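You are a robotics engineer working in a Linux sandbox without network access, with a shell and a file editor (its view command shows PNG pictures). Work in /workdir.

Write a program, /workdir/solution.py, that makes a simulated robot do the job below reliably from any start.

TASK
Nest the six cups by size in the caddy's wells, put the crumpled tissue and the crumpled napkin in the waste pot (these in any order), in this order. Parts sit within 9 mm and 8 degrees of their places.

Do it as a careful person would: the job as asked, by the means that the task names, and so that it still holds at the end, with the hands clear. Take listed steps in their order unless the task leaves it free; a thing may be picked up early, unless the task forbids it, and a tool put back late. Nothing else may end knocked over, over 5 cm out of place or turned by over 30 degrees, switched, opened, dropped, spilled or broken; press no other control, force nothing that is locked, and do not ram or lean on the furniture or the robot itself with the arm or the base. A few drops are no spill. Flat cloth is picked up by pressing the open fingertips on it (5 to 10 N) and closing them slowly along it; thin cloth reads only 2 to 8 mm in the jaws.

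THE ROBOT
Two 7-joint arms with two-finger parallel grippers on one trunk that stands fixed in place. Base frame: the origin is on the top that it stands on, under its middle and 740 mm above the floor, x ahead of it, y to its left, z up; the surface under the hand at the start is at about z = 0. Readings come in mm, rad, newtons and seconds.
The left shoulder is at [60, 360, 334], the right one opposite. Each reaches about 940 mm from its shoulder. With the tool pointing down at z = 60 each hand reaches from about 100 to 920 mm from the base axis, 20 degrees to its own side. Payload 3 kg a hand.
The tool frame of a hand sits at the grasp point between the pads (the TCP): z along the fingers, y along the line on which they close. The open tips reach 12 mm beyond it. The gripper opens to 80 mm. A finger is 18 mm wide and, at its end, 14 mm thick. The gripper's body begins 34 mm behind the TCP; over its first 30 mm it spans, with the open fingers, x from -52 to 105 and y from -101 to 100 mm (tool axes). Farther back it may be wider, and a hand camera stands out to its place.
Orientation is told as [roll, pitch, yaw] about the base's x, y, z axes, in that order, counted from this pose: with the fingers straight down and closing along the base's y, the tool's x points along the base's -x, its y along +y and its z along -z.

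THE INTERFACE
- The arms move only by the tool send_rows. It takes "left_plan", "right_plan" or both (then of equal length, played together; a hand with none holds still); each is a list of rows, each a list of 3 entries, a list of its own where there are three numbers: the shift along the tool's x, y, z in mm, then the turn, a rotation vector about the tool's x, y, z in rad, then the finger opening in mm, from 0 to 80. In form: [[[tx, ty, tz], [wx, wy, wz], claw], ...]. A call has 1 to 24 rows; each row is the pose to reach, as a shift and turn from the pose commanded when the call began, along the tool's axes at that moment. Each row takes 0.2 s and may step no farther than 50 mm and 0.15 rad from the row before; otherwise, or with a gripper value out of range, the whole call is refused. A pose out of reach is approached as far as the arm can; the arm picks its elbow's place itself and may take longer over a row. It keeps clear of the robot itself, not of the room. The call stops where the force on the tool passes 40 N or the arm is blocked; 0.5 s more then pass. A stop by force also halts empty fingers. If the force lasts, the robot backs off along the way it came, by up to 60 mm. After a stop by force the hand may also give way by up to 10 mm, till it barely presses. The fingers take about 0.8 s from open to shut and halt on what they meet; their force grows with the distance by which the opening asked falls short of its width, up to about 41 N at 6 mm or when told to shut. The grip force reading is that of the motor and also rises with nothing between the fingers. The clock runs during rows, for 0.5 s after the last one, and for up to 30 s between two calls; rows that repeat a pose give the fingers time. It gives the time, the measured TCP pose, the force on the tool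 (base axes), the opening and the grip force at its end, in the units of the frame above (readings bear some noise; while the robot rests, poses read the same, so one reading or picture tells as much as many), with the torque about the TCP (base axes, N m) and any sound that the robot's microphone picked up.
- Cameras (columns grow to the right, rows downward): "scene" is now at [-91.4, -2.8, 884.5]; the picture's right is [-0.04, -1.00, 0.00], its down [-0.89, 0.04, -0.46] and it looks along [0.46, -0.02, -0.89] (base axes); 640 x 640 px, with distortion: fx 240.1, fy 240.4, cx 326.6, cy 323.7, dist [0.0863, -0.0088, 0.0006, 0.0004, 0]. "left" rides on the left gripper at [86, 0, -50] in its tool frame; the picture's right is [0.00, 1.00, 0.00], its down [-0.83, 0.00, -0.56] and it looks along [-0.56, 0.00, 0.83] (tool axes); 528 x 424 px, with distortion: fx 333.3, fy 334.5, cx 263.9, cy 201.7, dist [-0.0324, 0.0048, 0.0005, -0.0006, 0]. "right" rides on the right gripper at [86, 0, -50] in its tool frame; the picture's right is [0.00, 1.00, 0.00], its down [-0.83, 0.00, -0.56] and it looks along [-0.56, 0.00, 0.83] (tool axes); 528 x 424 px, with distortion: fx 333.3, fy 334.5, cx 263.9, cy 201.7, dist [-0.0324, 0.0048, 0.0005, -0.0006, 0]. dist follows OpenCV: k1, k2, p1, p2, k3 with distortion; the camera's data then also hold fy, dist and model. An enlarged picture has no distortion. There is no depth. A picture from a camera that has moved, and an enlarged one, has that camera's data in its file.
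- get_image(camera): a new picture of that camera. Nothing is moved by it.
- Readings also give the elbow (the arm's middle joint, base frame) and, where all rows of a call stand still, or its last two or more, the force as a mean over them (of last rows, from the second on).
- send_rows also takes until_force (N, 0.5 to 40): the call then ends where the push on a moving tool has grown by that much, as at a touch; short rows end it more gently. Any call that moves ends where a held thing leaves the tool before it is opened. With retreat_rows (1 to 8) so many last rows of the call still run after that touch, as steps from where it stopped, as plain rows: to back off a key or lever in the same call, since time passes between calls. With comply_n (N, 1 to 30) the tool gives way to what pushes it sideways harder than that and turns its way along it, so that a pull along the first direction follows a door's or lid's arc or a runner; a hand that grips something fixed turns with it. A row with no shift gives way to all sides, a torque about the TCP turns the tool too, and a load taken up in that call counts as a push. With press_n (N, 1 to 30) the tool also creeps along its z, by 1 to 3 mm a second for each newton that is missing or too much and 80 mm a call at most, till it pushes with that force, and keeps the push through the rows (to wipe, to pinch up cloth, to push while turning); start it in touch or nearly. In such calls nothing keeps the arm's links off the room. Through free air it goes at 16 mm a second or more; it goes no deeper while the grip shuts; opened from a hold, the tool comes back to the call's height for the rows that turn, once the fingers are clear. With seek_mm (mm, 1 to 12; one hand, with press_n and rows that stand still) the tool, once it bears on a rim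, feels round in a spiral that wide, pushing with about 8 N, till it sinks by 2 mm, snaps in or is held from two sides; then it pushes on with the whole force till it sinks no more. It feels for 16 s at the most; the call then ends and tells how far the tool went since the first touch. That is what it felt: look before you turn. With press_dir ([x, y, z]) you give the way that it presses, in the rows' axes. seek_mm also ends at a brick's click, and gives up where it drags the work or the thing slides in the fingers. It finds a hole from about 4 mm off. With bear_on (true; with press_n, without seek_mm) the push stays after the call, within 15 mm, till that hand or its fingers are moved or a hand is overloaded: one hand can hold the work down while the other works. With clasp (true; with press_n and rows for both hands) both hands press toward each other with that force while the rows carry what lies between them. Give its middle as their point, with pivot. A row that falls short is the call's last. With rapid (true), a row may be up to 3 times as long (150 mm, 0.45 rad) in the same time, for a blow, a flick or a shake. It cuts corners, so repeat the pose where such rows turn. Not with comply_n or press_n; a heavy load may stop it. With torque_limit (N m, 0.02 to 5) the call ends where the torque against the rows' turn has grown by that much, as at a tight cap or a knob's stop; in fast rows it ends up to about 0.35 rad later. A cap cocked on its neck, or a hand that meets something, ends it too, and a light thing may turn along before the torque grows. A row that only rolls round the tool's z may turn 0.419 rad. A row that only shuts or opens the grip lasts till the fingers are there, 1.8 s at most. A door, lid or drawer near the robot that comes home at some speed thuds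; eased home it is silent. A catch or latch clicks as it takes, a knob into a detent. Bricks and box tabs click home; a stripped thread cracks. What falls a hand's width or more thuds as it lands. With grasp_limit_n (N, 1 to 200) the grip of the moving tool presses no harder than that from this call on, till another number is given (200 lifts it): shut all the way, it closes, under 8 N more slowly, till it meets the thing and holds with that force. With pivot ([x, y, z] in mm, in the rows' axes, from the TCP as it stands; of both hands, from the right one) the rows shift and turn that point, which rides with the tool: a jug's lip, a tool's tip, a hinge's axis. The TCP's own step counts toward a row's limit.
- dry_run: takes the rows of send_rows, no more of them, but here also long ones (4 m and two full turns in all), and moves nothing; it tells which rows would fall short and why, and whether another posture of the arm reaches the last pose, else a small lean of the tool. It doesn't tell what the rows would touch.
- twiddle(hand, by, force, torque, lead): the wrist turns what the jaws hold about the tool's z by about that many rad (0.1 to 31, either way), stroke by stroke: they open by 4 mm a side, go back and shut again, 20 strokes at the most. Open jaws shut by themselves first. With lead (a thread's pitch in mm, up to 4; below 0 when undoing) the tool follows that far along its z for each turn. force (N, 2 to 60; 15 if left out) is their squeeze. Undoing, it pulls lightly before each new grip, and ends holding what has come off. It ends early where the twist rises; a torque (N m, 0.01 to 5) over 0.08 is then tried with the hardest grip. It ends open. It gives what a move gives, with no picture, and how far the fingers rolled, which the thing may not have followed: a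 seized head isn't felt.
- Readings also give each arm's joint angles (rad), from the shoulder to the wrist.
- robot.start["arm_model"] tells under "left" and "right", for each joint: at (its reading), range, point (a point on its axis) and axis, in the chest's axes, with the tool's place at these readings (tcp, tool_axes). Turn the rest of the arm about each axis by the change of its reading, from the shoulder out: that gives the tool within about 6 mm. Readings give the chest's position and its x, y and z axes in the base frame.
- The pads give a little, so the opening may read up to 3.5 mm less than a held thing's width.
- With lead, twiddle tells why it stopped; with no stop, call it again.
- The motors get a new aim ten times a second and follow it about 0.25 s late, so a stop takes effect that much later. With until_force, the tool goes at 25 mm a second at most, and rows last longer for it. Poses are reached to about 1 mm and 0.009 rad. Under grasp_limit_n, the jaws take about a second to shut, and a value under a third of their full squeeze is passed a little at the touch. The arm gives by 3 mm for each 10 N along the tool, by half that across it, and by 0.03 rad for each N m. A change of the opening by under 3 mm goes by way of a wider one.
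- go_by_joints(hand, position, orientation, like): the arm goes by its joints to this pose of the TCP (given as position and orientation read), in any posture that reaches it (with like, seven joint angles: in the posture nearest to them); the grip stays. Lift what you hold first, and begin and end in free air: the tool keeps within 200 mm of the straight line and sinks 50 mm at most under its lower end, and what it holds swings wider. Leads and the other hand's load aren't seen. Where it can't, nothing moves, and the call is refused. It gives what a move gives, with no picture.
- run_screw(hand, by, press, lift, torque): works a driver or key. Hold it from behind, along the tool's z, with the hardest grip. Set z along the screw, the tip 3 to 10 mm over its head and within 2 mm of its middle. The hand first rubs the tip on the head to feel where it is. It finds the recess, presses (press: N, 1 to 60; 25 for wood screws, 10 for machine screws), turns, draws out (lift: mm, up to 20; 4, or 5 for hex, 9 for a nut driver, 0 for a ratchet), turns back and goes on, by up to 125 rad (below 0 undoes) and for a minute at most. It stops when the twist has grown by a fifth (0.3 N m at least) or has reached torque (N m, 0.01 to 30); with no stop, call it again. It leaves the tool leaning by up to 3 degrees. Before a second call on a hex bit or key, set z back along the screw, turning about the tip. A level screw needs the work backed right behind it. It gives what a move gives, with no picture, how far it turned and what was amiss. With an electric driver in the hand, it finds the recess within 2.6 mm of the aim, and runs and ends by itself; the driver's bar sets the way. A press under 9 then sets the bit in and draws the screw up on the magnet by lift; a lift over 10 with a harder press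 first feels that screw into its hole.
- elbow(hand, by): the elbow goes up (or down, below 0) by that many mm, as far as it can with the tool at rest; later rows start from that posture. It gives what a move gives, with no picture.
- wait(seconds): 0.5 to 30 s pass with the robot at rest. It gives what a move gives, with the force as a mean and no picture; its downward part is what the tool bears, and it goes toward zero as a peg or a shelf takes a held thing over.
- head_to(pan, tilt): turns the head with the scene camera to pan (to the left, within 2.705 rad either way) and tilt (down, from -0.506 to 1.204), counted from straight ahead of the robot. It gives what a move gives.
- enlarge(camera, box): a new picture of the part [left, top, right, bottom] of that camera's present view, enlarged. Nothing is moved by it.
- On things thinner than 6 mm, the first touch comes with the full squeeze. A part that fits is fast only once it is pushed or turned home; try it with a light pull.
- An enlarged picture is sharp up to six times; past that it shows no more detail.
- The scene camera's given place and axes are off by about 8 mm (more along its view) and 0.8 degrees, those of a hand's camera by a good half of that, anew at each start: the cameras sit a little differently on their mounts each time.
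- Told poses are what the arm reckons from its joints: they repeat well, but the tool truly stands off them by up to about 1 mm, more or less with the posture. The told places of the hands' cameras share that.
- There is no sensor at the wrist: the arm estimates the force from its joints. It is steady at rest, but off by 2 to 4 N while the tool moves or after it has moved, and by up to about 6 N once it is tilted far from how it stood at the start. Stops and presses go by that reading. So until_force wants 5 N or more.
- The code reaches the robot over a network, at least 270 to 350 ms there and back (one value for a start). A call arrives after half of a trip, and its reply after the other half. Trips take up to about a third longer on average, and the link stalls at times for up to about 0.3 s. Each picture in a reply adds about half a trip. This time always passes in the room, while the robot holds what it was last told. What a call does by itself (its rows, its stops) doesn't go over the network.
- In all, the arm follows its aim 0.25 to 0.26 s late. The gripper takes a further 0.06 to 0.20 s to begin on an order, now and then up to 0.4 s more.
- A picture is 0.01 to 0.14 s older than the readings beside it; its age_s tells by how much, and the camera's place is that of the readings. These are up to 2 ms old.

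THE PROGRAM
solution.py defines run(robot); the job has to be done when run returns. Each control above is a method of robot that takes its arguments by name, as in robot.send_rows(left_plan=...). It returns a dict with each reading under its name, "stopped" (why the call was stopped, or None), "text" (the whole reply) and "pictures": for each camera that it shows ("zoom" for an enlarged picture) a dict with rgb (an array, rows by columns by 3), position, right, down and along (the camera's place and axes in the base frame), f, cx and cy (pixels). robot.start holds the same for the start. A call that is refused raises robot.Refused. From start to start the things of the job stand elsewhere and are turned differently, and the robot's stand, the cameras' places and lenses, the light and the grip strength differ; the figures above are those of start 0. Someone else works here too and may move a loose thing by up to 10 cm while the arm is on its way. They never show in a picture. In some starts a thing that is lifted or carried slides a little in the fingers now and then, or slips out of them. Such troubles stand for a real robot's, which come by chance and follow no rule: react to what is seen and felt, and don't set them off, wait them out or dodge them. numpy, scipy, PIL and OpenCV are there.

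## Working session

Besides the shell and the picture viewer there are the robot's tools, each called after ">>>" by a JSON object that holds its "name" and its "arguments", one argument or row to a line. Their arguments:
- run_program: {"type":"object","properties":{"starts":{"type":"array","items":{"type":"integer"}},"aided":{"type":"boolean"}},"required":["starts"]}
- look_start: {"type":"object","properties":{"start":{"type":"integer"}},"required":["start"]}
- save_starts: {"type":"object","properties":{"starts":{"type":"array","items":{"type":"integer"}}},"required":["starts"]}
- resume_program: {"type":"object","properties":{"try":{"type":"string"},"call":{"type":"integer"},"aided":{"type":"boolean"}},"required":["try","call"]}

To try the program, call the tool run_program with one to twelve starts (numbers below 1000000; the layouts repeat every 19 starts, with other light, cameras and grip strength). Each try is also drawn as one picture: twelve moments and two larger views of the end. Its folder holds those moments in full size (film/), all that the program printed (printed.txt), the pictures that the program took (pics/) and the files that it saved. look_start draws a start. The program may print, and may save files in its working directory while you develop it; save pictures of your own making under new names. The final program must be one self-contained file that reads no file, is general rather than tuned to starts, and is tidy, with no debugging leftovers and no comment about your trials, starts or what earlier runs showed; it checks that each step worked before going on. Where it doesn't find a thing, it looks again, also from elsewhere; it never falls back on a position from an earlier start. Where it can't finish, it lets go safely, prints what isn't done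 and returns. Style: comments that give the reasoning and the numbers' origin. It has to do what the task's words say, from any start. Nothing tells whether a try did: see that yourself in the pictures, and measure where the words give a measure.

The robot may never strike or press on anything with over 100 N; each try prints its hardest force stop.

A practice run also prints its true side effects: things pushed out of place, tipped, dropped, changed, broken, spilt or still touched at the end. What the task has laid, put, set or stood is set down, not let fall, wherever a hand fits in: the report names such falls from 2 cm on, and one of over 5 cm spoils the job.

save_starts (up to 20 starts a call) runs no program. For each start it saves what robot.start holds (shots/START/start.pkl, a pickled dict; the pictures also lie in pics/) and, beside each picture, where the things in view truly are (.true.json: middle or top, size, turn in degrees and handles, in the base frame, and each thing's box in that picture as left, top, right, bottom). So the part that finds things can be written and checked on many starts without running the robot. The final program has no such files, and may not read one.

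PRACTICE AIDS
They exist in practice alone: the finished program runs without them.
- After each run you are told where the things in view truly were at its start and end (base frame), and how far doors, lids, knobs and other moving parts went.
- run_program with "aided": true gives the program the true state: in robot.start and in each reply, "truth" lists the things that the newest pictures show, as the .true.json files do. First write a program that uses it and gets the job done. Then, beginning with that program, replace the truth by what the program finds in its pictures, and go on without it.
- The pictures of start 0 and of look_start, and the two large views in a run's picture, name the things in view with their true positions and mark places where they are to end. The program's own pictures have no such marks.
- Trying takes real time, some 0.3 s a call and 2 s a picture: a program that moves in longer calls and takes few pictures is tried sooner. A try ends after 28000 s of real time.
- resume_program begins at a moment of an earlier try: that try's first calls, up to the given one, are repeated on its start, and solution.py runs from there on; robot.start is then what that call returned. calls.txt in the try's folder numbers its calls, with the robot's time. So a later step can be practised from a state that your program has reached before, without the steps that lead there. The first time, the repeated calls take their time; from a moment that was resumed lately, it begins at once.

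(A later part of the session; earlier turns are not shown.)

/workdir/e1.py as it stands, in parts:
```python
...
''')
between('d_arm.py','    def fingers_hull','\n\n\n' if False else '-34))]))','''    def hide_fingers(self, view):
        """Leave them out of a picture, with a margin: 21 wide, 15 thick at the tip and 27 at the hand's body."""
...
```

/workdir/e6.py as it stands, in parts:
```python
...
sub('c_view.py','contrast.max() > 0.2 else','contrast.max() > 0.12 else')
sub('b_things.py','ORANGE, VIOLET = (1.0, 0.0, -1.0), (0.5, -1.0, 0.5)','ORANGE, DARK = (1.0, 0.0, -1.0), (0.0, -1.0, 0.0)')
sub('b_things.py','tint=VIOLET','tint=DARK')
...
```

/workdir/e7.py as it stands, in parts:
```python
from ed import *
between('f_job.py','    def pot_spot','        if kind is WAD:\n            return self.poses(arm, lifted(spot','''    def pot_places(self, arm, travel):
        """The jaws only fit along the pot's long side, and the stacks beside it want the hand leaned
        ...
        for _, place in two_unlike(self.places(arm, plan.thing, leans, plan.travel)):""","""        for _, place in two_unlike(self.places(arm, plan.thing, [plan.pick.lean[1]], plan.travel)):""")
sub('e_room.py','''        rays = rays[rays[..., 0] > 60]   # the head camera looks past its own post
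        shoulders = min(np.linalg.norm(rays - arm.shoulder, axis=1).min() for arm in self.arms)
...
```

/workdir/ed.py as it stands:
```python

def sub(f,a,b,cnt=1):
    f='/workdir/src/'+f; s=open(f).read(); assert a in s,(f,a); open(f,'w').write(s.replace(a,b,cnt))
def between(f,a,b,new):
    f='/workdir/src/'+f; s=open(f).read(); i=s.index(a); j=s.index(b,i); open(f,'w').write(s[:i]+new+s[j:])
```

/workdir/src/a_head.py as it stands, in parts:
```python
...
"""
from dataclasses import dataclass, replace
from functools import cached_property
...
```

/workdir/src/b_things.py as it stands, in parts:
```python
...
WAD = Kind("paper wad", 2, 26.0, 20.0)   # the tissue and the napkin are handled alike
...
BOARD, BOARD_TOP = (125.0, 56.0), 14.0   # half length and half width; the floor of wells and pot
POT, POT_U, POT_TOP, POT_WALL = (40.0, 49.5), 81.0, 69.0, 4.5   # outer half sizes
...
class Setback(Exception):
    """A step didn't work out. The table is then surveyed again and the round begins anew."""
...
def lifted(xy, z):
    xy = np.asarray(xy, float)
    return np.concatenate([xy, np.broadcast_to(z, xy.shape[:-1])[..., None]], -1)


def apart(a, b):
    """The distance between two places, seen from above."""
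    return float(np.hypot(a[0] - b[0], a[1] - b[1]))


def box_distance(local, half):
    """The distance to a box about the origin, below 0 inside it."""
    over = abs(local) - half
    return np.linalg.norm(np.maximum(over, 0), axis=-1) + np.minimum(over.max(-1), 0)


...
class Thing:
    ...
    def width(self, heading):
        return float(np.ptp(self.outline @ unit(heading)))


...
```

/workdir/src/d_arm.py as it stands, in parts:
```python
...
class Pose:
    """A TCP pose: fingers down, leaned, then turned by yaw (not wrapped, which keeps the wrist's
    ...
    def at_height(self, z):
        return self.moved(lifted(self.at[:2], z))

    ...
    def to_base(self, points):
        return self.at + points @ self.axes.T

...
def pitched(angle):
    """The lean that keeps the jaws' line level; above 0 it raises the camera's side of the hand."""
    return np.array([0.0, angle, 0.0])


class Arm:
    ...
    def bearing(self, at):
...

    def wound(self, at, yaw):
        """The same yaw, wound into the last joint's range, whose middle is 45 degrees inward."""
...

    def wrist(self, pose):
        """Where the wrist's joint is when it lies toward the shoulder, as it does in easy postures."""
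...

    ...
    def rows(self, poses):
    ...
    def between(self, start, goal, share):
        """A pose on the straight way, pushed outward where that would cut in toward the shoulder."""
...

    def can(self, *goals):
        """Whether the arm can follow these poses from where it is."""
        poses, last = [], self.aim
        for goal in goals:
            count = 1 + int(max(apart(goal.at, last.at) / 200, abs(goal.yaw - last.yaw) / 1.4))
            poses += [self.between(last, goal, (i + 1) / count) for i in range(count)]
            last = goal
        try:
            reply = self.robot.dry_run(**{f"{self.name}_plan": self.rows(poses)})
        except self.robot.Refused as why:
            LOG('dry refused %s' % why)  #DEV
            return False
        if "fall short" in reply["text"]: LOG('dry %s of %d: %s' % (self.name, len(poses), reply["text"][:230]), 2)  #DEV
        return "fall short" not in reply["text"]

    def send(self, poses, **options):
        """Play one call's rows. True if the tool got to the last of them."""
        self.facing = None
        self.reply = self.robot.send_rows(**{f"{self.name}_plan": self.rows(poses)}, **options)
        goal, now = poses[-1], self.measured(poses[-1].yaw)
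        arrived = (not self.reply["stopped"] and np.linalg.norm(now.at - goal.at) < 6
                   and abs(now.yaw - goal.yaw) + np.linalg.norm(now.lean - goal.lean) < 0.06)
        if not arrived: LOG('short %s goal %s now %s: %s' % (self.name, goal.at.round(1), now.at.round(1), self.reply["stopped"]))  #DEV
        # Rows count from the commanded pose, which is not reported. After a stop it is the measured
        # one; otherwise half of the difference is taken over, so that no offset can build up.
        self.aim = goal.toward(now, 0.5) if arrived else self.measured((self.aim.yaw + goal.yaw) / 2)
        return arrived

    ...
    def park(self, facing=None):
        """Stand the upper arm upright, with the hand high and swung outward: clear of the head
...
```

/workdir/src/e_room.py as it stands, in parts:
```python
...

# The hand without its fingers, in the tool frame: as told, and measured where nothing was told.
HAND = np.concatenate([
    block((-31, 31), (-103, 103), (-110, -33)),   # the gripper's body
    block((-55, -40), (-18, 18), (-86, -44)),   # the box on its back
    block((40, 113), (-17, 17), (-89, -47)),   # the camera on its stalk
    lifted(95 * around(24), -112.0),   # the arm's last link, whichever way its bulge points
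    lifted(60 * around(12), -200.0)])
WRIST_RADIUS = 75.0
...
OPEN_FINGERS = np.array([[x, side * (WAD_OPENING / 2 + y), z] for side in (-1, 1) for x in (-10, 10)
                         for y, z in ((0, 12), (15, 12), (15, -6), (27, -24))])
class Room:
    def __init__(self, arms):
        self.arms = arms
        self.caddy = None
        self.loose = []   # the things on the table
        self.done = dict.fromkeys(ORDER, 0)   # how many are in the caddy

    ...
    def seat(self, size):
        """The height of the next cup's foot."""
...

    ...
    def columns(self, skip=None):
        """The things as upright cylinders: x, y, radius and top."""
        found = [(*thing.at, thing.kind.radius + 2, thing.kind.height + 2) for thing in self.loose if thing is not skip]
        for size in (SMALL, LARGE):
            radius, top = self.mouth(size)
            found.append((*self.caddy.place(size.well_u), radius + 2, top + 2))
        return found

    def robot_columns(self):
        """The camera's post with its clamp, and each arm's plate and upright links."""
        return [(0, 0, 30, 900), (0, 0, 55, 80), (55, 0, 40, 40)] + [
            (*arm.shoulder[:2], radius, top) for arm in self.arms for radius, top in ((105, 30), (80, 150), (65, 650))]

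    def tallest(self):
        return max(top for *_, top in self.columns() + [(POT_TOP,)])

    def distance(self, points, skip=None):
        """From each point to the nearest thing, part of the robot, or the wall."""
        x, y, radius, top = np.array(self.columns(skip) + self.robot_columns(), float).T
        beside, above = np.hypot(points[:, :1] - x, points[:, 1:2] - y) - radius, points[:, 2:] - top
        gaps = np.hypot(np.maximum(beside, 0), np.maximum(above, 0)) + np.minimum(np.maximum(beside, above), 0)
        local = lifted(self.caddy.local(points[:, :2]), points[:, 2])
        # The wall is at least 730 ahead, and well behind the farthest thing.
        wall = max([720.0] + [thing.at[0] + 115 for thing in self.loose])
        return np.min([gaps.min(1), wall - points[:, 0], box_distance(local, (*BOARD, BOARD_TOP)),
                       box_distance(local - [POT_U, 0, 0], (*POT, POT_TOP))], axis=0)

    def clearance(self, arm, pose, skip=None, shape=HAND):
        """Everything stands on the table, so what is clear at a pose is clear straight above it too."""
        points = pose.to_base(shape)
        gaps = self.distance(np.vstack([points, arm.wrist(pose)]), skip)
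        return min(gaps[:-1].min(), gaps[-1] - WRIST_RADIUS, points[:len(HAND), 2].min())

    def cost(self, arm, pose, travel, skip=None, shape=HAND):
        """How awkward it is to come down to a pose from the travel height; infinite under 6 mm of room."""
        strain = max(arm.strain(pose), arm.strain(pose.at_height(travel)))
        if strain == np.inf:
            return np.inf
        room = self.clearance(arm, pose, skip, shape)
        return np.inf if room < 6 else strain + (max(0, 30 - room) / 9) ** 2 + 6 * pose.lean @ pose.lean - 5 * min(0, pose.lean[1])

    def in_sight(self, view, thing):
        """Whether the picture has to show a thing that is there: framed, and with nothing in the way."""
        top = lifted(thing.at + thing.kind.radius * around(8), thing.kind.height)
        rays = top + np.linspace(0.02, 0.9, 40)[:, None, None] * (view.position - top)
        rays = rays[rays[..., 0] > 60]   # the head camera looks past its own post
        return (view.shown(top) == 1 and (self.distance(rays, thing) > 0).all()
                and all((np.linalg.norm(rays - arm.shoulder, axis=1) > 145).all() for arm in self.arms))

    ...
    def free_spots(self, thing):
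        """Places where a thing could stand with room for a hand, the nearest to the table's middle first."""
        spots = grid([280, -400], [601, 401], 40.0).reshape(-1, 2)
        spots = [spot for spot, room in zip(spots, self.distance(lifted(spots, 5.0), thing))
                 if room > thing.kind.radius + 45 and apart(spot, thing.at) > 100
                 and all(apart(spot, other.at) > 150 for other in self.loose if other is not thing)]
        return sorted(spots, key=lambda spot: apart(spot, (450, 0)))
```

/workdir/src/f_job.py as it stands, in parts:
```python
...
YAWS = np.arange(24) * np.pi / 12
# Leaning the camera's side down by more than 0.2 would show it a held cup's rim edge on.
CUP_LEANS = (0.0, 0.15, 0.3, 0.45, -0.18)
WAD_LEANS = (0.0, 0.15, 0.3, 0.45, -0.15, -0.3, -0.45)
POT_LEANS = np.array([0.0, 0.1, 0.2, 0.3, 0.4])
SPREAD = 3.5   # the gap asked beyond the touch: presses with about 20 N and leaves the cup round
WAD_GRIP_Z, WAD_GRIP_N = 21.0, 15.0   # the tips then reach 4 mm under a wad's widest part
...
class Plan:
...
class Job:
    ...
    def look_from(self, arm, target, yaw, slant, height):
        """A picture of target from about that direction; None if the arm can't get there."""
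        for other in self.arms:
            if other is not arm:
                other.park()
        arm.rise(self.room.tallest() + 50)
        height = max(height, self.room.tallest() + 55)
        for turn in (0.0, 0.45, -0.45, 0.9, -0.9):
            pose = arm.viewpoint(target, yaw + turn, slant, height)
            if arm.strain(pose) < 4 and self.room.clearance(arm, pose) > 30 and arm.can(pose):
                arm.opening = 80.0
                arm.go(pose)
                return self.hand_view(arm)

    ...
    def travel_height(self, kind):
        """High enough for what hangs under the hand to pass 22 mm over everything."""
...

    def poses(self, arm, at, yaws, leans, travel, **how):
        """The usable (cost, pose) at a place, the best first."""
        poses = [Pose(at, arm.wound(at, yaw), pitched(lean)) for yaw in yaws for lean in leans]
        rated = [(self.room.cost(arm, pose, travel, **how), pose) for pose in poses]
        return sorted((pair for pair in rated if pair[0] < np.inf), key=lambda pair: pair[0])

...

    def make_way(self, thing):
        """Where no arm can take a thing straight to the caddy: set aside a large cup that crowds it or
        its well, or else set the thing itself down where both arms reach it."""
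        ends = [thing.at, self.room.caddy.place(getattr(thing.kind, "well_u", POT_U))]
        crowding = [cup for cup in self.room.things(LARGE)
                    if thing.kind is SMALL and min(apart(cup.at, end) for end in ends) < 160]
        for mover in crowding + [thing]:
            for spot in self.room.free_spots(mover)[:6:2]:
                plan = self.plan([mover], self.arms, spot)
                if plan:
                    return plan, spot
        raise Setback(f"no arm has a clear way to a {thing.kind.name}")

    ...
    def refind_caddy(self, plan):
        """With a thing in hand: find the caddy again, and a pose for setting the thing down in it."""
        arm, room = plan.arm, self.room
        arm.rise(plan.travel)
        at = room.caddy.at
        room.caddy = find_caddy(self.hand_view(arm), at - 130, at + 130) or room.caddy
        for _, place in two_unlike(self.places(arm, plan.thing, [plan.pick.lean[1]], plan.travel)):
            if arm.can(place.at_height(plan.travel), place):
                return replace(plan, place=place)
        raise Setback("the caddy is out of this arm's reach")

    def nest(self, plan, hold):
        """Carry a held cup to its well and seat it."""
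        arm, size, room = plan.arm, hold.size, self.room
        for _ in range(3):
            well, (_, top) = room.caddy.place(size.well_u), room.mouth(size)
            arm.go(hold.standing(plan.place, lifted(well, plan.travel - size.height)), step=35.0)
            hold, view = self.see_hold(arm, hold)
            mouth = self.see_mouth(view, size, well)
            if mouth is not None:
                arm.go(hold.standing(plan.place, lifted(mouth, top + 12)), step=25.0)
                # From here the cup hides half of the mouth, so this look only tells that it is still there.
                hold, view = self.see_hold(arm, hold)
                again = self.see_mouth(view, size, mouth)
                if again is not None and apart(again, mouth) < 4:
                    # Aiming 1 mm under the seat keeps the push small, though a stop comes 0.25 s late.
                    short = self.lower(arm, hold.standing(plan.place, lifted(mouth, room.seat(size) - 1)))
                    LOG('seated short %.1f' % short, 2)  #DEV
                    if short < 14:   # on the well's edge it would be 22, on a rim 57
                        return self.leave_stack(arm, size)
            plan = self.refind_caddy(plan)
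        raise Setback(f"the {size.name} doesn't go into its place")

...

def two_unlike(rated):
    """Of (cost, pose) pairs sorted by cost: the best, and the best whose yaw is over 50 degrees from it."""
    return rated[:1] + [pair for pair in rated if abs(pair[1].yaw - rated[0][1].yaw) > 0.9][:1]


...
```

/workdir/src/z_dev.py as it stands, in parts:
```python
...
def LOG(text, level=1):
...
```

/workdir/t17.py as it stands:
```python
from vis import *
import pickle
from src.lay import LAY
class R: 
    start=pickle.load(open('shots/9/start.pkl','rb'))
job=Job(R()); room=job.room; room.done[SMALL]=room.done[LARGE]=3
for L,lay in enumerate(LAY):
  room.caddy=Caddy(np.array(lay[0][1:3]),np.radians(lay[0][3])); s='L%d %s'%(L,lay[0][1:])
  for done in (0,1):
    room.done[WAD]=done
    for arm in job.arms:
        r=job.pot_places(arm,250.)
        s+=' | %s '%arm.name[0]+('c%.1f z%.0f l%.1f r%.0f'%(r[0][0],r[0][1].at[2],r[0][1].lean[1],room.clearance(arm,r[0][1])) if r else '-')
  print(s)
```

>>> {"name": "run_program", "arguments": {
  "starts": [5],
  "aided": true
}}

```text
start 5: the program ran to its end; ended at 23 s after 63 calls; force stops 0; side effects: none; picture: runs/016_start5/film.png
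truly, at the start (base frame, mm): cup caddy middle [186.0, -82.0, 35.0], turned -176.0 degrees; small used cup middle [110.0, -220.0, 34.0], turned 123.0 degrees; small used cup middle [388.0, -30.0, 34.0], turned -132.0 degrees; small used cup middle [459.0, -134.0, 34.0], turned 111.0 degrees; large used cup middle [294.0, 131.0, 78.0], turned -64.0 degrees; large used cup middle [484.0, 158.0, 78.0], turned 151.0 degrees; large used cup middle [354.0, -257.0, 78.0], turned 164.0 degrees; crumpled tissue middle [210.0, -266.0, 14.0], turned 164.0 degrees; waste pot top [105.0, -87.0, 14.0], turned -176.0 degrees; crumpled napkin middle [215.0, 268.0, 12.0], turned 54.0 degrees
truly, at the end (base frame, mm): cup caddy middle [186.0, -82.0, 35.0], turned -176.0 degrees; small used cup middle [110.0, -220.0, 34.0], turned 123.0 degrees; small used cup middle [388.0, -30.0, 34.0], turned -132.0 degrees; small used cup middle [459.0, -134.0, 34.0], turned 111.0 degrees; large used cup middle [294.0, 131.0, 78.0], turned -64.0 degrees; large used cup middle [484.0, 158.0, 78.0], turned 151.0 degrees; large used cup middle [354.0, -257.0, 78.0], turned 164.0 degrees; crumpled tissue middle [210.0, -266.0, 14.0], turned 164.0 degrees; waste pot top [105.0, -87.0, 14.0], turned -176.0 degrees; crumpled napkin middle [215.0, 268.0, 12.0], turned 54.0 degrees
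 body; short by 45.0 mm and 0.209 rad; another posture of the arm reaches the last pose)
right yaw 3.21 pitch 0.25 roll -0.1 span 183 hand 0 5 right hand would fall short: row 5 (row 5: joint 2, 4 at its end (1 is at the shoulder); short by 152.0 mm and 0.0 rad; another posture of the arm reaches the last pose)
right yaw 3.21 pitch 0.25 roll 0.0 span 197 hand -6 OK
right yaw 3.21 pitch 0.25 roll 0.1 span 213 hand -12 OK
right yaw 3.21 pitch 0.25 roll 0.2 span 232 hand -21 OK
right yaw 0.07 pitch -0.00 roll -0.2 span 236 hand -3 OK
right yaw 0.07 pitch -0.00 roll -0.1 span 217 hand 0 OK
right yaw 0.07 pitch -0.00 roll 0.0 span 200 hand 1 5 right hand would fall short: row 5 (row 5: the arm would meet the robot's body; short by 17.0 mm and 0.0 rad; another posture of the arm reaches the last pose)
right yaw 0.07 pitch -0.00 roll 0.1 span 186 hand 0 5 right hand would fall short: row 5 (row 5: joint 2, 4 at its end (1 is at the shoulder); short by 108.0 mm and 0.0 rad; another posture of the arm reaches the last pose)
right yaw 0.07 pitch -0.00 roll 0.2 span 175 hand 0 5 right hand would fall short: row 5 (row 5: joint 2, 4 at its end (1 is at the shoulder); short by 176.0 mm and 0.0 rad; another posture of the arm reaches the last pose)
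right yaw 0.07 pitch -0.10 roll -0.2 span 233 hand -12 OK
right yaw 0.07 pitch -0.10 roll -0.1 span 214 hand -6 OK
right yaw 0.07 pitch -0.10 roll 0.0 span 197 hand 2 OK
right yaw 0.07 pitch -0.10 roll 0.1 span 183 hand 6 5 right hand would fall short: row 5 (row 5: joint 2, 4 at its end (1 is at the shoulder); short by 132.0 mm and 0.0 rad; another posture of the arm reaches the last pose)
right yaw 0.07 pitch -0.10 roll 0.2 span 173 hand 6 5 right hand would fall short: row 5 (row 5: joint 2, 4 at its end (1 is at the shoulder); short by 190.0 mm and 0.0 rad; another posture of the arm reaches the last pose)
right yaw 0.07 pitch -0.25 roll -0.2 span 232 hand -21 OK
right yaw 0.07 pitch -0.25 roll -0.1 span 213 hand -12 OK
right yaw 0.07 pitch -0.25 roll 0.0 span 197 hand -6 OK
right yaw 0.07 pitch -0.25 roll 0.1 span 183 hand 0 5 right hand would fall short: row 5 (row 5: joint 2, 4 at its end (1 is at the shoulder); short by 152.0 mm and 0.0 rad; another posture of the arm reaches the last pose)
right yaw 0.07 pitch -0.25 roll 0.2 span 173 hand 3 5 right hand would fall short: row 4, 5 (row 4: joint 2, 4, 7 at its end (1 is at the shoulder); short by 80.0 mm and 0.052 rad; another posture of the arm reaches the last pose)
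```

```bash
cd /workdir; sed -e 's/[0-9] \(left\|right\) hand would fall short: //; s/ (1 is at the shoulder)//; s/another posture of the arm reaches the last pose/AP/' runs/016_start5/printed.txt | head -45 | cut -c1-150
```

```text
left yaw -3.07 pitch 0.00 roll -0.2 span 409 hand -3 OK
left yaw -3.07 pitch 0.00 roll -0.1 span 388 hand -1 OK
left yaw -3.07 pitch 0.00 roll 0.0 span 369 hand 1 OK
left yaw -3.07 pitch 0.00 roll 0.1 span 351 hand -1 row 6 (row 6: the arm would meet the robot's body; short by 109.0 mm and 0.0 rad; AP)
left yaw -3.07 pitch 0.00 roll 0.2 span 335 hand -3 OK
left yaw -3.07 pitch 0.10 roll -0.2 span 409 hand 5 OK
left yaw -3.07 pitch 0.10 roll -0.1 span 388 hand 6 OK
left yaw -3.07 pitch 0.10 roll 0.0 span 369 hand 2 row 6 (row 6: the arm would meet the robot's body; short by 121.0 mm and 0.0 rad; AP)
left yaw -3.07 pitch 0.10 roll 0.1 span 351 hand -6 row 6 (row 6: the arm would meet the robot's body; short by 109.0 mm and 0.0 rad; AP)
left yaw -3.07 pitch 0.10 roll 0.2 span 336 hand -12 OK
left yaw -3.07 pitch 0.25 roll -0.2 span 411 hand 3 row 6 (row 6: the arm would meet the robot's body; short by 182.0 mm and 0.0 rad; AP)
left yaw -3.07 pitch 0.25 roll -0.1 span 391 hand 0 row 6 (row 6: the arm would meet the robot's body; short by 182.0 mm and 0.0 rad; AP)
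left yaw -3.07 pitch 0.25 roll 0.0 span 371 hand -6 row 6 (row 6: the arm would meet the robot's body; short by 156.0 mm and 0.0 rad; AP)
left yaw -3.07 pitch 0.25 roll 0.1 span 354 hand -12 OK
left yaw -3.07 pitch 0.25 roll 0.2 span 338 hand -21 OK
left yaw 0.07 pitch -0.00 roll -0.2 span 335 hand -3 row 6 (row 6: the arm would meet the robot's body; short by 109.0 mm and 0.0 rad; AP)
left yaw 0.07 pitch -0.00 roll -0.1 span 351 hand 0 row 6 (row 6: the arm would meet the robot's body; short by 106.0 mm and 0.0 rad; AP)
left yaw 0.07 pitch -0.00 roll 0.0 span 369 hand 1 OK
left yaw 0.07 pitch -0.00 roll 0.1 span 388 hand 0 OK
left yaw 0.07 pitch -0.00 roll 0.2 span 409 hand 0 OK
left yaw 0.07 pitch -0.10 roll -0.2 span 336 hand -12 OK
left yaw 0.07 pitch -0.10 roll -0.1 span 351 hand -6 row 6 (row 6: the arm would meet the robot's body; short by 108.0 mm and 0.0 rad; AP)
left yaw 0.07 pitch -0.10 roll 0.0 span 369 hand 2 row 6 (row 6: the arm would meet the robot's body; short by 121.0 mm and 0.0 rad; AP)
left yaw 0.07 pitch -0.10 roll 0.1 span 388 hand 6 OK
left yaw 0.07 pitch -0.10 roll 0.2 span 409 hand 6 OK
left yaw 0.07 pitch -0.25 roll -0.2 span 338 hand -21 row 6 (row 6: the arm would meet the robot's body; short by 73.0 mm and 0.0 rad; AP)
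left yaw 0.07 pitch -0.25 roll -0.1 span 354 hand -12 row 6 (row 6: the arm would meet the robot's body; short by 85.0 mm and 0.0 rad; AP)
left yaw 0.07 pitch -0.25 roll 0.0 span 371 hand -6 row 6 (row 6: the arm would meet the robot's body; short by 174.0 mm and 0.0 rad; no clear posture
left yaw 0.07 pitch -0.25 roll 0.1 span 391 hand 0 row 6 (row 6: the arm would meet the robot's body; short by 186.0 mm and 0.0 rad; no clear posture 
left yaw 0.07 pitch -0.25 roll 0.2 span 411 hand 3 row 6 (row 6: the arm would meet the robot's body; short by 180.0 mm and 0.0 rad; no clear posture 
right yaw 3.21 pitch 0.00 roll -0.2 span 175 hand -3 row 5 (row 5: joint 2, 4 at its end; short by 176.0 mm and 0.0 rad; AP)
right yaw 3.21 pitch 0.00 roll -0.1 span 186 hand -1 row 5 (row 5: joint 2, 4 at its end; short by 109.0 mm and 0.0 rad; AP)
right yaw 3.21 pitch 0.00 roll 0.0 span 200 hand 1 row 5 (row 5: the arm would meet the robot's body; short by 12.0 mm and 0.0 rad; AP)
right yaw 3.21 pitch 0.00 roll 0.1 span 217 hand -1 OK
right yaw 3.21 pitch 0.00 roll 0.2 span 236 hand -3 OK
right yaw 3.21 pitch 0.10 roll -0.2 span 173 hand 5 row 5 (row 5: joint 2, 4 at its end; short by 190.0 mm and 0.0 rad; AP)
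right yaw 3.21 pitch 0.10 roll -0.1 span 183 hand 6 row 5 (row 5: joint 2, 4 at its end; short by 132.0 mm and 0.0 rad; AP)
right yaw 3.21 pitch 0.10 roll 0.0 span 197 hand 2 row 5 (row 5: the arm would meet the robot's body; short by 24.0 mm and 0.0 rad; AP)
right yaw 3.21 pitch 0.10 roll 0.1 span 214 hand -6 OK
right yaw 3.21 pitch 0.10 roll 0.2 span 233 hand -12 OK
right yaw 3.21 pitch 0.25 roll -0.2 span 173 hand 3 row 4, 5 (row 4: the arm would meet the robot's body; short by 45.0 mm and 0.209 rad; AP)
right yaw 3.21 pitch 0.25 roll -0.1 span 183 hand 0 row 5 (row 5: joint 2, 4 at its end; short by 152.0 mm and 0.0 rad; AP)
right yaw 3.21 pitch 0.25 roll 0.0 span 197 hand -6 OK
right yaw 3.21 pitch 0.25 roll 0.1 span 213 hand -12 OK
right yaw 3.21 pitch 0.25 roll 0.2 span 232 hand -21 OK
```

>>> {"name": "look_start", "arguments": {
  "start": 5
}}

```text
time_s: 0.0
left_position: [671.5, 115.5, 304.4]
left_orientation: [0.0, 0.0, 0.0]
left_force: [0.0, 0.0, 0.0]
left_moment: [0.0, 0.0, 0.0]
left_finger_gap: 80.0
left_finger_force: 0.0
left_joint angles: [0.326, 0.36, 0.063, 1.653, -0.024, 1.129, 0.396]
left_elbow: [237.0, 295.1, 601.1]
right_position: [552.6, -311.7, 266.1]
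right_orientation: [0.0, 0.002, 0.0]
right_force: [0.0, 0.0, 0.0]
right_moment: [0.0, 0.0, 0.0]
right_finger_gap: 80.0
right_finger_force: 0.1
right_joint angles: [0.063, -0.073, 0.035, 2.339, 0.002, 0.878, 0.096]
right_elbow: [119.0, -353.0, 655.0]
chest position: [0.1, -0.1, 334.1]
chest axes: [[1.0, 0.0004, 0.0], [-0.0004, 1.0, 0.0], [0.0, 0.0, 1.0]]
head pan, tilt: [-0.068, 1.131]
pictures: runs/017_start5/pics/000_scene.png, runs/017_start5/pics/000_right.png, runs/017_start5/pics/000_left.png
```

View /workdir/runs/016_start5/film.png

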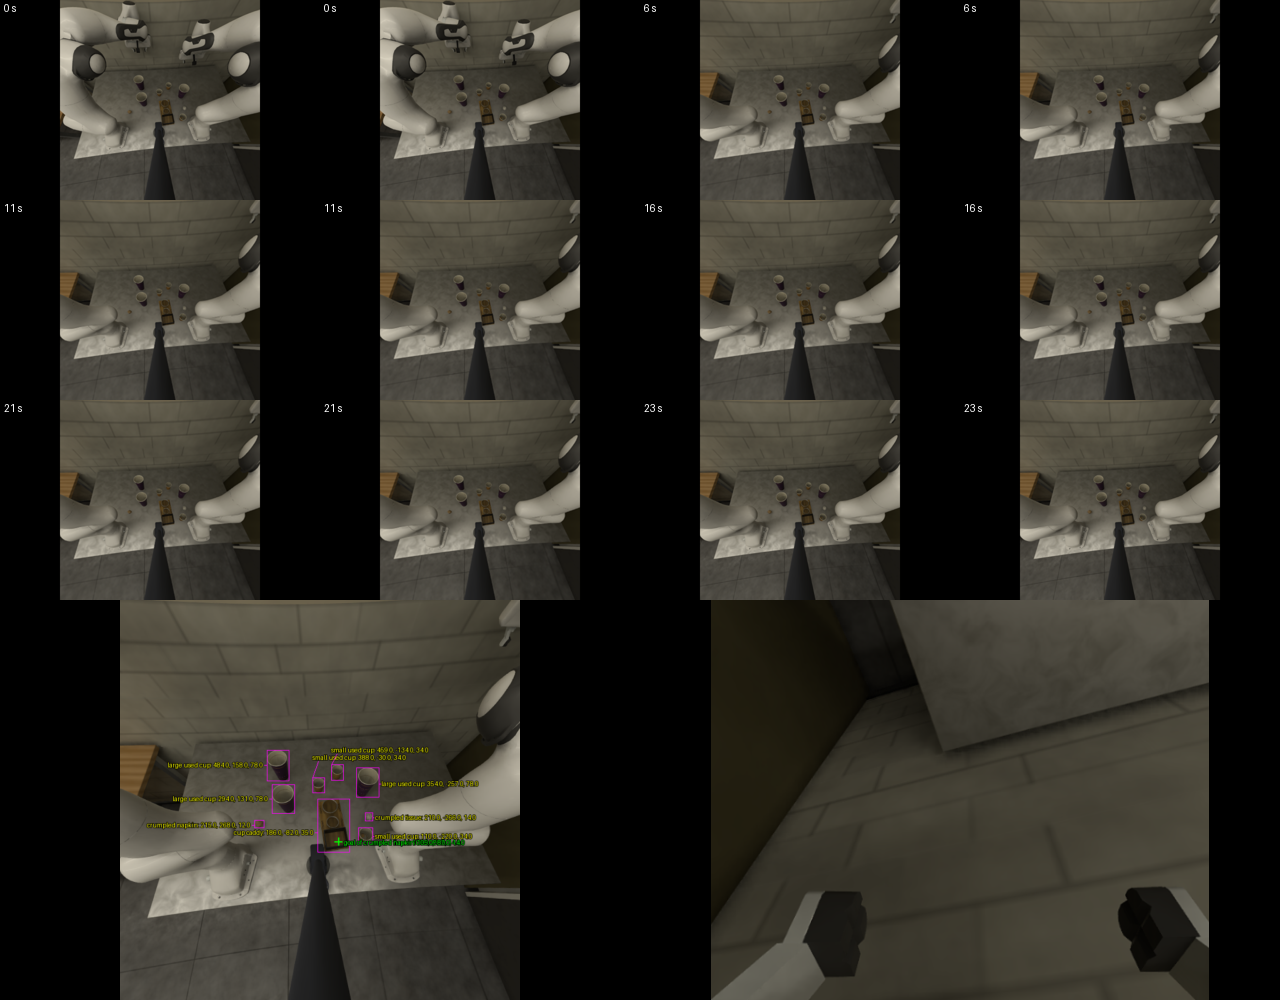

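```bash
cd /workdir; cat > e8.py <<'EOF'
from ed import *
between('d_arm.py','    def can(self','    def send','''    def first_miss(self, *goals):
        """The index of the first of these poses that the arm can't follow from where it is, else None."""
        poses, owners, last = [], [], self.aim
        for index, goal in enumerate(goals):
            count = 1 + int(max(apart(goal.at, last.at) / 200, abs(goal.yaw - last.yaw) / 1.4))
            poses += [self.between(last, goal, (i + 1) / count) for i in range(count)]
            owners += [index] * count
            last = goal
        try:
            text = self.robot.dry_run(**{f"{self.name}_plan": self.rows(poses)})["text"]
        except self.robot.Refused as why:
            LOG('dry refused %s' % why)  #DEV
            return len(goals) - 1
        if "fall short" in text: LOG('dry %s of %d: %s' % (self.name, len(poses), text[:230]), 2)  #DEV
        short = re.search(r"fall short\\D*(\\d+)", text)
        return owners[int(short[1]) - 1] if short else None

''')
sub('a_head.py','from dataclasses','import re\nfrom dataclasses')
sub('f_job.py','and arm.can(pose):','and arm.first_miss(pose) is None:')
between('e_room.py','    def distance','    def in_sight','''    def distance(self, points, skip=None):
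        """From each point to the nearest thing or the wall."""
        local = lifted(self.caddy.local(points[:, :2]), points[:, 2])
        # The wall is at least 730 ahead, and well behind the farthest thing.
        wall = max([720.0] + [thing.at[0] + 115 for thing in self.loose])
        return np.min([column_distance(points, self.columns(skip)), wall - points[:, 0],
                       box_distance(local, (*BOARD, BOARD_TOP)), box_distance(local - [POT_U, 0, 0], (*POT, POT_TOP))], axis=0)

    def clearance(self, arm, pose, skip=None, shape=HAND):
        """Everything stands on the table, so what is clear at a pose is clear straight above it too."""
        points = pose.to_base(shape)
        gaps = self.distance(np.vstack([points, arm.wrist(pose)]), skip)
        return min(gaps[:-1].min(), gaps[-1] - WRIST_RADIUS, points[:len(HAND), 2].min())

    def cost(self, arm, pose, travel, skip=None, shape=HAND):
        """How awkward it is to come down to a pose from the travel height; infinite under 6 mm of room."""
        strain = max(arm.strain(pose), arm.strain(pose.at_height(travel)))
        room = self.clearance(arm, pose, skip, shape) if strain < np.inf else 0
        if room < 6:
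            return np.inf
        # The arm keeps clear of the robot by itself, but near it a refusal is likely.
        own = column_distance(np.vstack([pose.to_base(HAND), arm.wrist(pose)]), self.own)
        own = min(own[:-1].min(), own[-1] - WRIST_RADIUS)
        return (strain + (max(0, 30 - room) / 9) ** 2 + max(0, 30 - own) / 8
                + 6 * pose.lean @ pose.lean - 5 * min(0, pose.lean[1]))

''')
between('e_room.py','    def robot_columns','    def tallest','')
sub('e_room.py','''        self.caddy = None
''','''        # As columns: the camera's post with its clamp, and each arm's plate and upright links.
        self.own = [(0, 0, 30, 900), (0, 0, 55, 80), (55, 0, 40, 40)] + [
            (*arm.shoulder[:2], radius, top) for arm in arms for radius, top in ((105, 30), (80, 150), (65, 650))]
        self.caddy = None
''')
sub('e_room.py','self.robot_columns()','self.own')
sub('e_room.py','''(self.distance(rays, thing) > 0).all()
''','''(self.distance(rays, thing) > 0).all() and (column_distance(rays, self.own) > 0).all()
''')
between('e_room.py','        spots = [spot for spot, room','        return sorted(spots','''        rooms = np.minimum(self.distance(lifted(spots, 5.0), thing), column_distance(lifted(spots, 5.0), self.own))
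        spots = [spot for spot, room in zip(spots, rooms) if room > thing.kind.radius + 45 and apart(spot, thing.at) > 100
                 and all(apart(spot, other.at) > 150 for other in self.loose if other is not thing)]
''')
sub('e_room.py','''# The hand without its fingers''','''def column_distance(points, columns):
    """From each point to the nearest of some upright cylinders (x, y, radius, top), below 0 inside."""
    x, y, radius, top = np.array(columns, float).T
    beside, above = np.hypot(points[:, :1] - x, points[:, 1:2] - y) - radius, points[:, 2:] - top
    return (np.hypot(np.maximum(beside, 0), np.maximum(above, 0)) + np.minimum(np.maximum(beside, above), 0)).min(1)


# The hand without its fingers''')
sub('e_room.py','"""The things as upright cylinders: x, y, radius and top."""','"""The loose things and the two stacks."""')
between('f_job.py','    def poses(self','    def make_way','''    def rated(self, arm, at, yaws, leans, travel, **how):
        """The usable poses at a place, each with its cost."""
        poses = [Pose(at, arm.wound(at, yaw), lean) for yaw in yaws for lean in leans]
        costs = [self.room.cost(arm, pose, travel, **how) for pose in poses]
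        return {pose: cost for pose, cost in zip(poses, costs) if cost < np.inf}

    def picks(self, arm, thing, leans, travel):
        """The usable poses for taking hold of a thing."""
        kind = thing.kind
        if kind is not WAD:
            return self.rated(arm, lifted(thing.at, kind.height - kind.depth), YAWS, leans, travel, skip=thing)
        picks = self.rated(arm, lifted(thing.at, WAD_GRIP_Z), YAWS, leans, travel, skip=thing,
                           shape=np.vstack([HAND, OPEN_FINGERS]))
        # The narrower the grip, the deeper the fingers can go into the pot.
        return {pose: cost + (thing.width(pose.yaw + np.pi / 2) - 35) / 4 for pose, cost in picks.items()}

    def pot_places(self, arm, travel):
        """The jaws only fit along the pot's long side, and the stacks beside it want the hand leaned
        away. The first wad goes to the far wall, the second beside it, onto its shoulder."""
        u, lowest = ((10.0, 48.0), (-8.0, 57.0))[self.room.done[WAD]]
        at, yaw, places = self.room.caddy.place(POT_U + u), self.room.caddy.yaw, {}
        for z, turn in product((lowest, lowest + 5, 70.0), (0, 1)):
            rated = self.rated(arm, lifted(at, z), [yaw + turn * np.pi], (-1) ** turn * POT_LEANS, travel)
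            places |= {pose: cost + (z - lowest) / 2.5 + 15 * abs(pose.lean[0]) for pose, cost in rated.items()}
        return places

    def places(self, arm, thing, leans, travel, spot=None):
        """The usable poses for setting a thing down on a spot of the table, else in the caddy."""
        room, kind = self.room, thing.kind
        if spot is not None:
            return self.picks(arm, replace(thing, at=spot), leans, travel)
        if kind is WAD:
            return self.pot_places(arm, travel)
        at = lifted(room.caddy.place(kind.well_u), room.seat(kind) + kind.height - kind.depth)
        return self.rated(arm, at, YAWS, leans, travel, skip=thing)

    def plan(self, things, arms, spot=None):
        """The easiest way to move one of these things that an arm can really follow, or None.
        A cup has to keep its lean from pick to place."""
        options = []
        for arm, thing in product(arms, things):
            travel = self.travel_height(thing.kind)
            for leans in [WAD_LEANS] if thing.kind is WAD else CUP_LEANS[:, None]:
                picks = self.picks(arm, thing, leans, travel)
                options.append((arm, thing, travel, picks, picks and self.places(arm, thing, leans, travel, spot)))
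        return self.choose(options)

    def choose(self, options):
        """Try the best pairs of pick and place in dry runs. A refused pose also counts against the
        poses that are like it, so that unlike ways get their turn."""
        for tries in range(24):
            plans = [Plan(picks[pick] + places[place] + 0.1 * abs(pick.yaw - place.yaw) + self.setbacks[arm]
                          + apart(pick.at, arm.shoulder) / 1000, arm, thing, pick, place, travel)
                     for arm, thing, travel, picks, places in options
                     for pick, place in product(sorted(picks, key=picks.get)[:8], sorted(places, key=places.get)[:8])]
            if not plans:
                return None
            plan = min(plans, key=lambda plan: plan.cost)
            arm, over_pick, over_place = plan.arm, plan.pick.at_height(plan.travel), plan.place.at_height(plan.travel)
            for idle in self.arms:
                if idle is not arm:
                    nearest = min(plan.pick.at, plan.place.at, key=lambda at: apart(at, idle.shoulder))
                    idle.park(idle.bearing(nearest) if apart(nearest, idle.shoulder) < 300 else None)
            miss = arm.first_miss(over_pick, plan.pick, over_pick, over_place, plan.place)
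            if miss is None:
                LOG('plan %s %s at %s cost %.1f pick yaw %.2f lean %.2f room %.0f place yaw %.2f lean %s z %.0f room %.0f refusals %d' % (arm.name, plan.thing.kind.name, plan.thing.at.round(), plan.cost, plan.pick.yaw, plan.pick.lean[1], self.room.clearance(arm, plan.pick, plan.thing), plan.place.yaw, plan.place.lean[:2].round(2), plan.place.at[2], self.room.clearance(arm, plan.place, plan.thing), tries))  #DEV
                return plan
            refused = plan.pick if miss < 3 else plan.place
            for poses in (poses for option in options if option[0] is arm for poses in option[3:]):
                poses.pop(refused, None)
                for pose in poses:
                    unlike = np.append((pose.lean - refused.lean) / 0.1, [pose.yaw - refused.yaw, apart(pose.at, refused.at) / 20])
                    poses[pose] += 3 * np.exp(-unlike @ unlike)

''')
between('f_job.py','CUP_LEANS = ','SPREAD = ','''CUP_LEANS = np.array([pitched(angle) for angle in (0.0, 0.15, 0.3, 0.45, -0.18)])
WAD_LEANS = np.array([pitched(angle) for angle in (0.0, 0.15, 0.3, 0.45, -0.15, -0.3, -0.45)])
POT_LEANS = np.array([[roll, pitch, 0] for roll in (0.0, 0.12, -0.12) for pitch in (0.0, 0.1, 0.2, 0.3, 0.4)])
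''')
between('f_job.py','        for _, place in two_unlike','    def nest','''        places = self.places(arm, plan.thing, [plan.pick.lean], plan.travel)
        onward = self.choose([(arm, plan.thing, plan.travel, {arm.aim: 0.0}, places)])
        if onward is None:
            raise Setback("the caddy is out of this arm's reach")
        return replace(plan, place=onward.place)

''')
between('f_job.py','def two_unlike','def run','')
sub('f_job.py','''        for mover in crowding + [thing]:''','''        for mover in crowding + [thing] * (apart(thing.at, MIDDLE) > 130):''')
sub('e_room.py','apart(spot, (450, 0))','apart(spot, MIDDLE)')
sub('b_things.py','UP = np','MIDDLE = np.array([450.0, 0.0])   # both arms reach it with ease\nUP = np')
EOF
python3 e8.py; python3 build.py; sed -i 's/r=job.pot_places(arm,250.)/r=sorted(((c,p) for p,c in job.pot_places(arm,250.).items()),key=lambda x:x[0])/; s/l%.1f r/l%s r/; s/lean\[1\]/lean[:2].round(2)/' t17.py; time python3 t17.py | sed -n '1p;4p;6p;10p'
```

```text
1330 lines
L0 (268.0, 17.0, -105.0) | l c6.7 z53 l[0.  0.2] r11 | r c7.2 z48 l[-0.  -0.1] r10 | l c5.3 z57 l[0.  0.3] r10 | r c8.2 z62 l[-0.  -0.2] r13
L3 (278.0, -61.0, -103.0) | l c6.7 z53 l[0.  0.2] r11 | r c13.0 z53 l[ 0.12 -0.1 ] r9 | l c5.3 z57 l[0.  0.3] r10 | r c11.4 z62 l[-0.  -0.1] r9
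L5 (186.0, -82.0, -176.0) | l c13.9 z48 l[-0.  -0.1] r10 | r c18.2 z53 l[-0.12 -0.1 ] r9 | l c14.4 z70 l[-0. -0.] r10 | r c16.3 z62 l[-0.12 -0.2 ] r13
L9 (227.0, -39.0, -94.0) | l c6.7 z53 l[0.  0.2] r11 | r c17.4 z70 l[ 0.12 -0.  ] r13 | l c5.3 z57 l[0.  0.3] r10 | r c12.5 z57 l[ 0.12 -0.2 ] r8
real	0m2.727s
user	0m2.784s
sys	0m0.062s
```

>>> {"name": "run_program", "arguments": {
  "starts": [0,9,5],
  "aided": true
}}

```text
start 0: the program ran to its end; ended at 472 s after 263 calls; force stops 0; side effects: none; picture: runs/018_start0/film.png
truly, at the start (base frame, mm): cup caddy middle [268.0, 17.0, 35.0], turned -105.0 degrees; small used cup middle [232.0, -232.0, 34.0], turned 120.0 degrees; small used cup middle [483.0, 203.0, 34.0], turned -9.0 degrees; small used cup middle [417.0, -82.0, 34.0], turned -69.0 degrees; large used cup middle [273.0, 249.0, 78.0], turned 168.0 degrees; large used cup middle [445.0, 329.0, 78.0], turned 38.0 degrees; large used cup middle [427.0, -258.0, 78.0], turned -11.0 degrees; crumpled tissue middle [282.0, -323.0, 14.0], turned 74.0 degrees; waste pot top [247.0, -61.0, 14.0], turned -105.0 degrees; crumpled napkin middle [263.0, 416.0, 12.0], turned -51.0 degrees
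truly, at the end (base frame, mm): cup caddy middle [268.0, 17.0, 35.0], turned -105.0 degrees; small used cup middle [267.0, 16.0, 59.0], turned 121.0 degrees; small used cup middle [267.0, 16.0, 71.0], turned -69.0 degrees; small used cup middle [267.0, 16.0, 48.0], turned -70.0 degrees; large used cup middle [289.0, 94.0, 105.0], turned 169.0 degrees; large used cup middle [289.0, 94.0, 122.0], turned 38.0 degrees; large used cup middle [289.0, 94.0, 92.0], turned -11.0 degrees; crumpled tissue middle [246.0, -55.0, 28.0], turned 113.0 degrees; waste pot top [247.0, -61.0, 14.0], turned -105.0 degrees; crumpled napkin middle [246.0, -59.0, 51.0], turned -162.0 degrees
small cups in the caddy: 3 of 3
large cups in the caddy: 3 of 3
paper wads in the caddy: 2 of 2

start 9: the program ran to its end; ended at 486 s after 258 calls; force stops 0; side effects: none; picture: runs/018_start9/film.png
truly, at the start (base frame, mm): cup caddy middle [227.0, -39.0, 35.0], turned -94.0 degrees; small used cup middle [246.0, -251.0, 34.0], turned 82.0 degrees; small used cup middle [599.0, 18.0, 34.0], turned -10.0 degrees; small used cup middle [395.0, -7.0, 34.0], turned -177.0 degrees; large used cup middle [331.0, 190.0, 78.0], turned 168.0 degrees; large used cup middle [516.0, 264.0, 78.0], turned 152.0 degrees; large used cup middle [417.0, -206.0, 78.0], turned -99.0 degrees; crumpled tissue middle [378.0, -348.0, 14.0], turned 72.0 degrees; waste pot top [222.0, -119.0, 14.0], turned -94.0 degrees; crumpled napkin middle [366.0, 322.0, 12.0], turned 118.0 degrees
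truly, at the end (base frame, mm): cup caddy middle [227.0, -39.0, 35.0], turned -94.0 degrees; small used cup middle [226.0, -40.0, 59.0], turned 80.0 degrees; small used cup middle [226.0, -40.0, 68.0], turned -11.0 degrees; small used cup middle [226.0, -40.0, 48.0], turned -175.0 degrees; large used cup middle [233.0, 40.0, 105.0], turned 172.0 degrees; large used cup middle [233.0, 40.0, 118.0], turned 154.0 degrees; large used cup middle [233.0, 40.0, 92.0], turned -98.0 degrees; crumpled tissue middle [216.0, -101.0, 30.0], turned 83.0 degrees; waste pot top [222.0, -119.0, 14.0], turned -94.0 degrees; crumpled napkin middle [223.0, -135.0, 26.0], turned 26.0 degrees
small cups in the caddy: 3 of 3
large cups in the caddy: 3 of 3
paper wads in the caddy: 2 of 2

start 5: the program ran to its end; ended at 422 s after 793 calls; force stops 0; side effects: none; picture: runs/018_start5/film.png
truly, at the start (base frame, mm): cup caddy middle [186.0, -82.0, 35.0], turned -176.0 degrees; small used cup middle [110.0, -220.0, 34.0], turned 123.0 degrees; small used cup middle [388.0, -30.0, 34.0], turned -132.0 degrees; small used cup middle [459.0, -134.0, 34.0], turned 111.0 degrees; large used cup middle [294.0, 131.0, 78.0], turned -64.0 degrees; large used cup middle [484.0, 158.0, 78.0], turned 151.0 degrees; large used cup middle [354.0, -257.0, 78.0], turned 164.0 degrees; crumpled tissue middle [210.0, -266.0, 14.0], turned 164.0 degrees; waste pot top [105.0, -87.0, 14.0], turned -176.0 degrees; crumpled napkin middle [215.0, 268.0, 12.0], turned 54.0 degrees
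truly, at the end (base frame, mm): cup caddy middle [186.0, -82.0, 35.0], turned -176.0 degrees; small used cup middle [110.0, -220.0, 34.0], turned 123.0 degrees; small used cup middle [185.0, -81.0, 48.0], turned -139.0 degrees; small used cup middle [185.0, -81.0, 57.0], turned 113.0 degrees; large used cup middle [294.0, 131.0, 78.0], turned -64.0 degrees; large used cup middle [484.0, 158.0, 78.0], turned 151.0 degrees; large used cup middle [354.0, -257.0, 78.0], turned 164.0 degrees; crumpled tissue middle [210.0, -266.0, 14.0], turned 164.0 degrees; waste pot top [105.0, -87.0, 14.0], turned -176.0 degrees; crumpled napkin middle [215.0, 268.0, 12.0], turned 54.0 degrees
Setback: no arm has a clear way to a small cup.
Setback: no arm has a clear way to a small cup.
Setback: no arm has a clear way to a small cup.
Setback: no arm has a clear way to a small cup.
Setback: no arm has a clear way to a small cup.
Setback: no arm has a clear way to a small cup.
Setback: no arm has a clear way to a small cup.
small cups in the caddy: 2 of 3
large cups in the caddy: 0 of 3
paper wads in the caddy: 0 of 2
```

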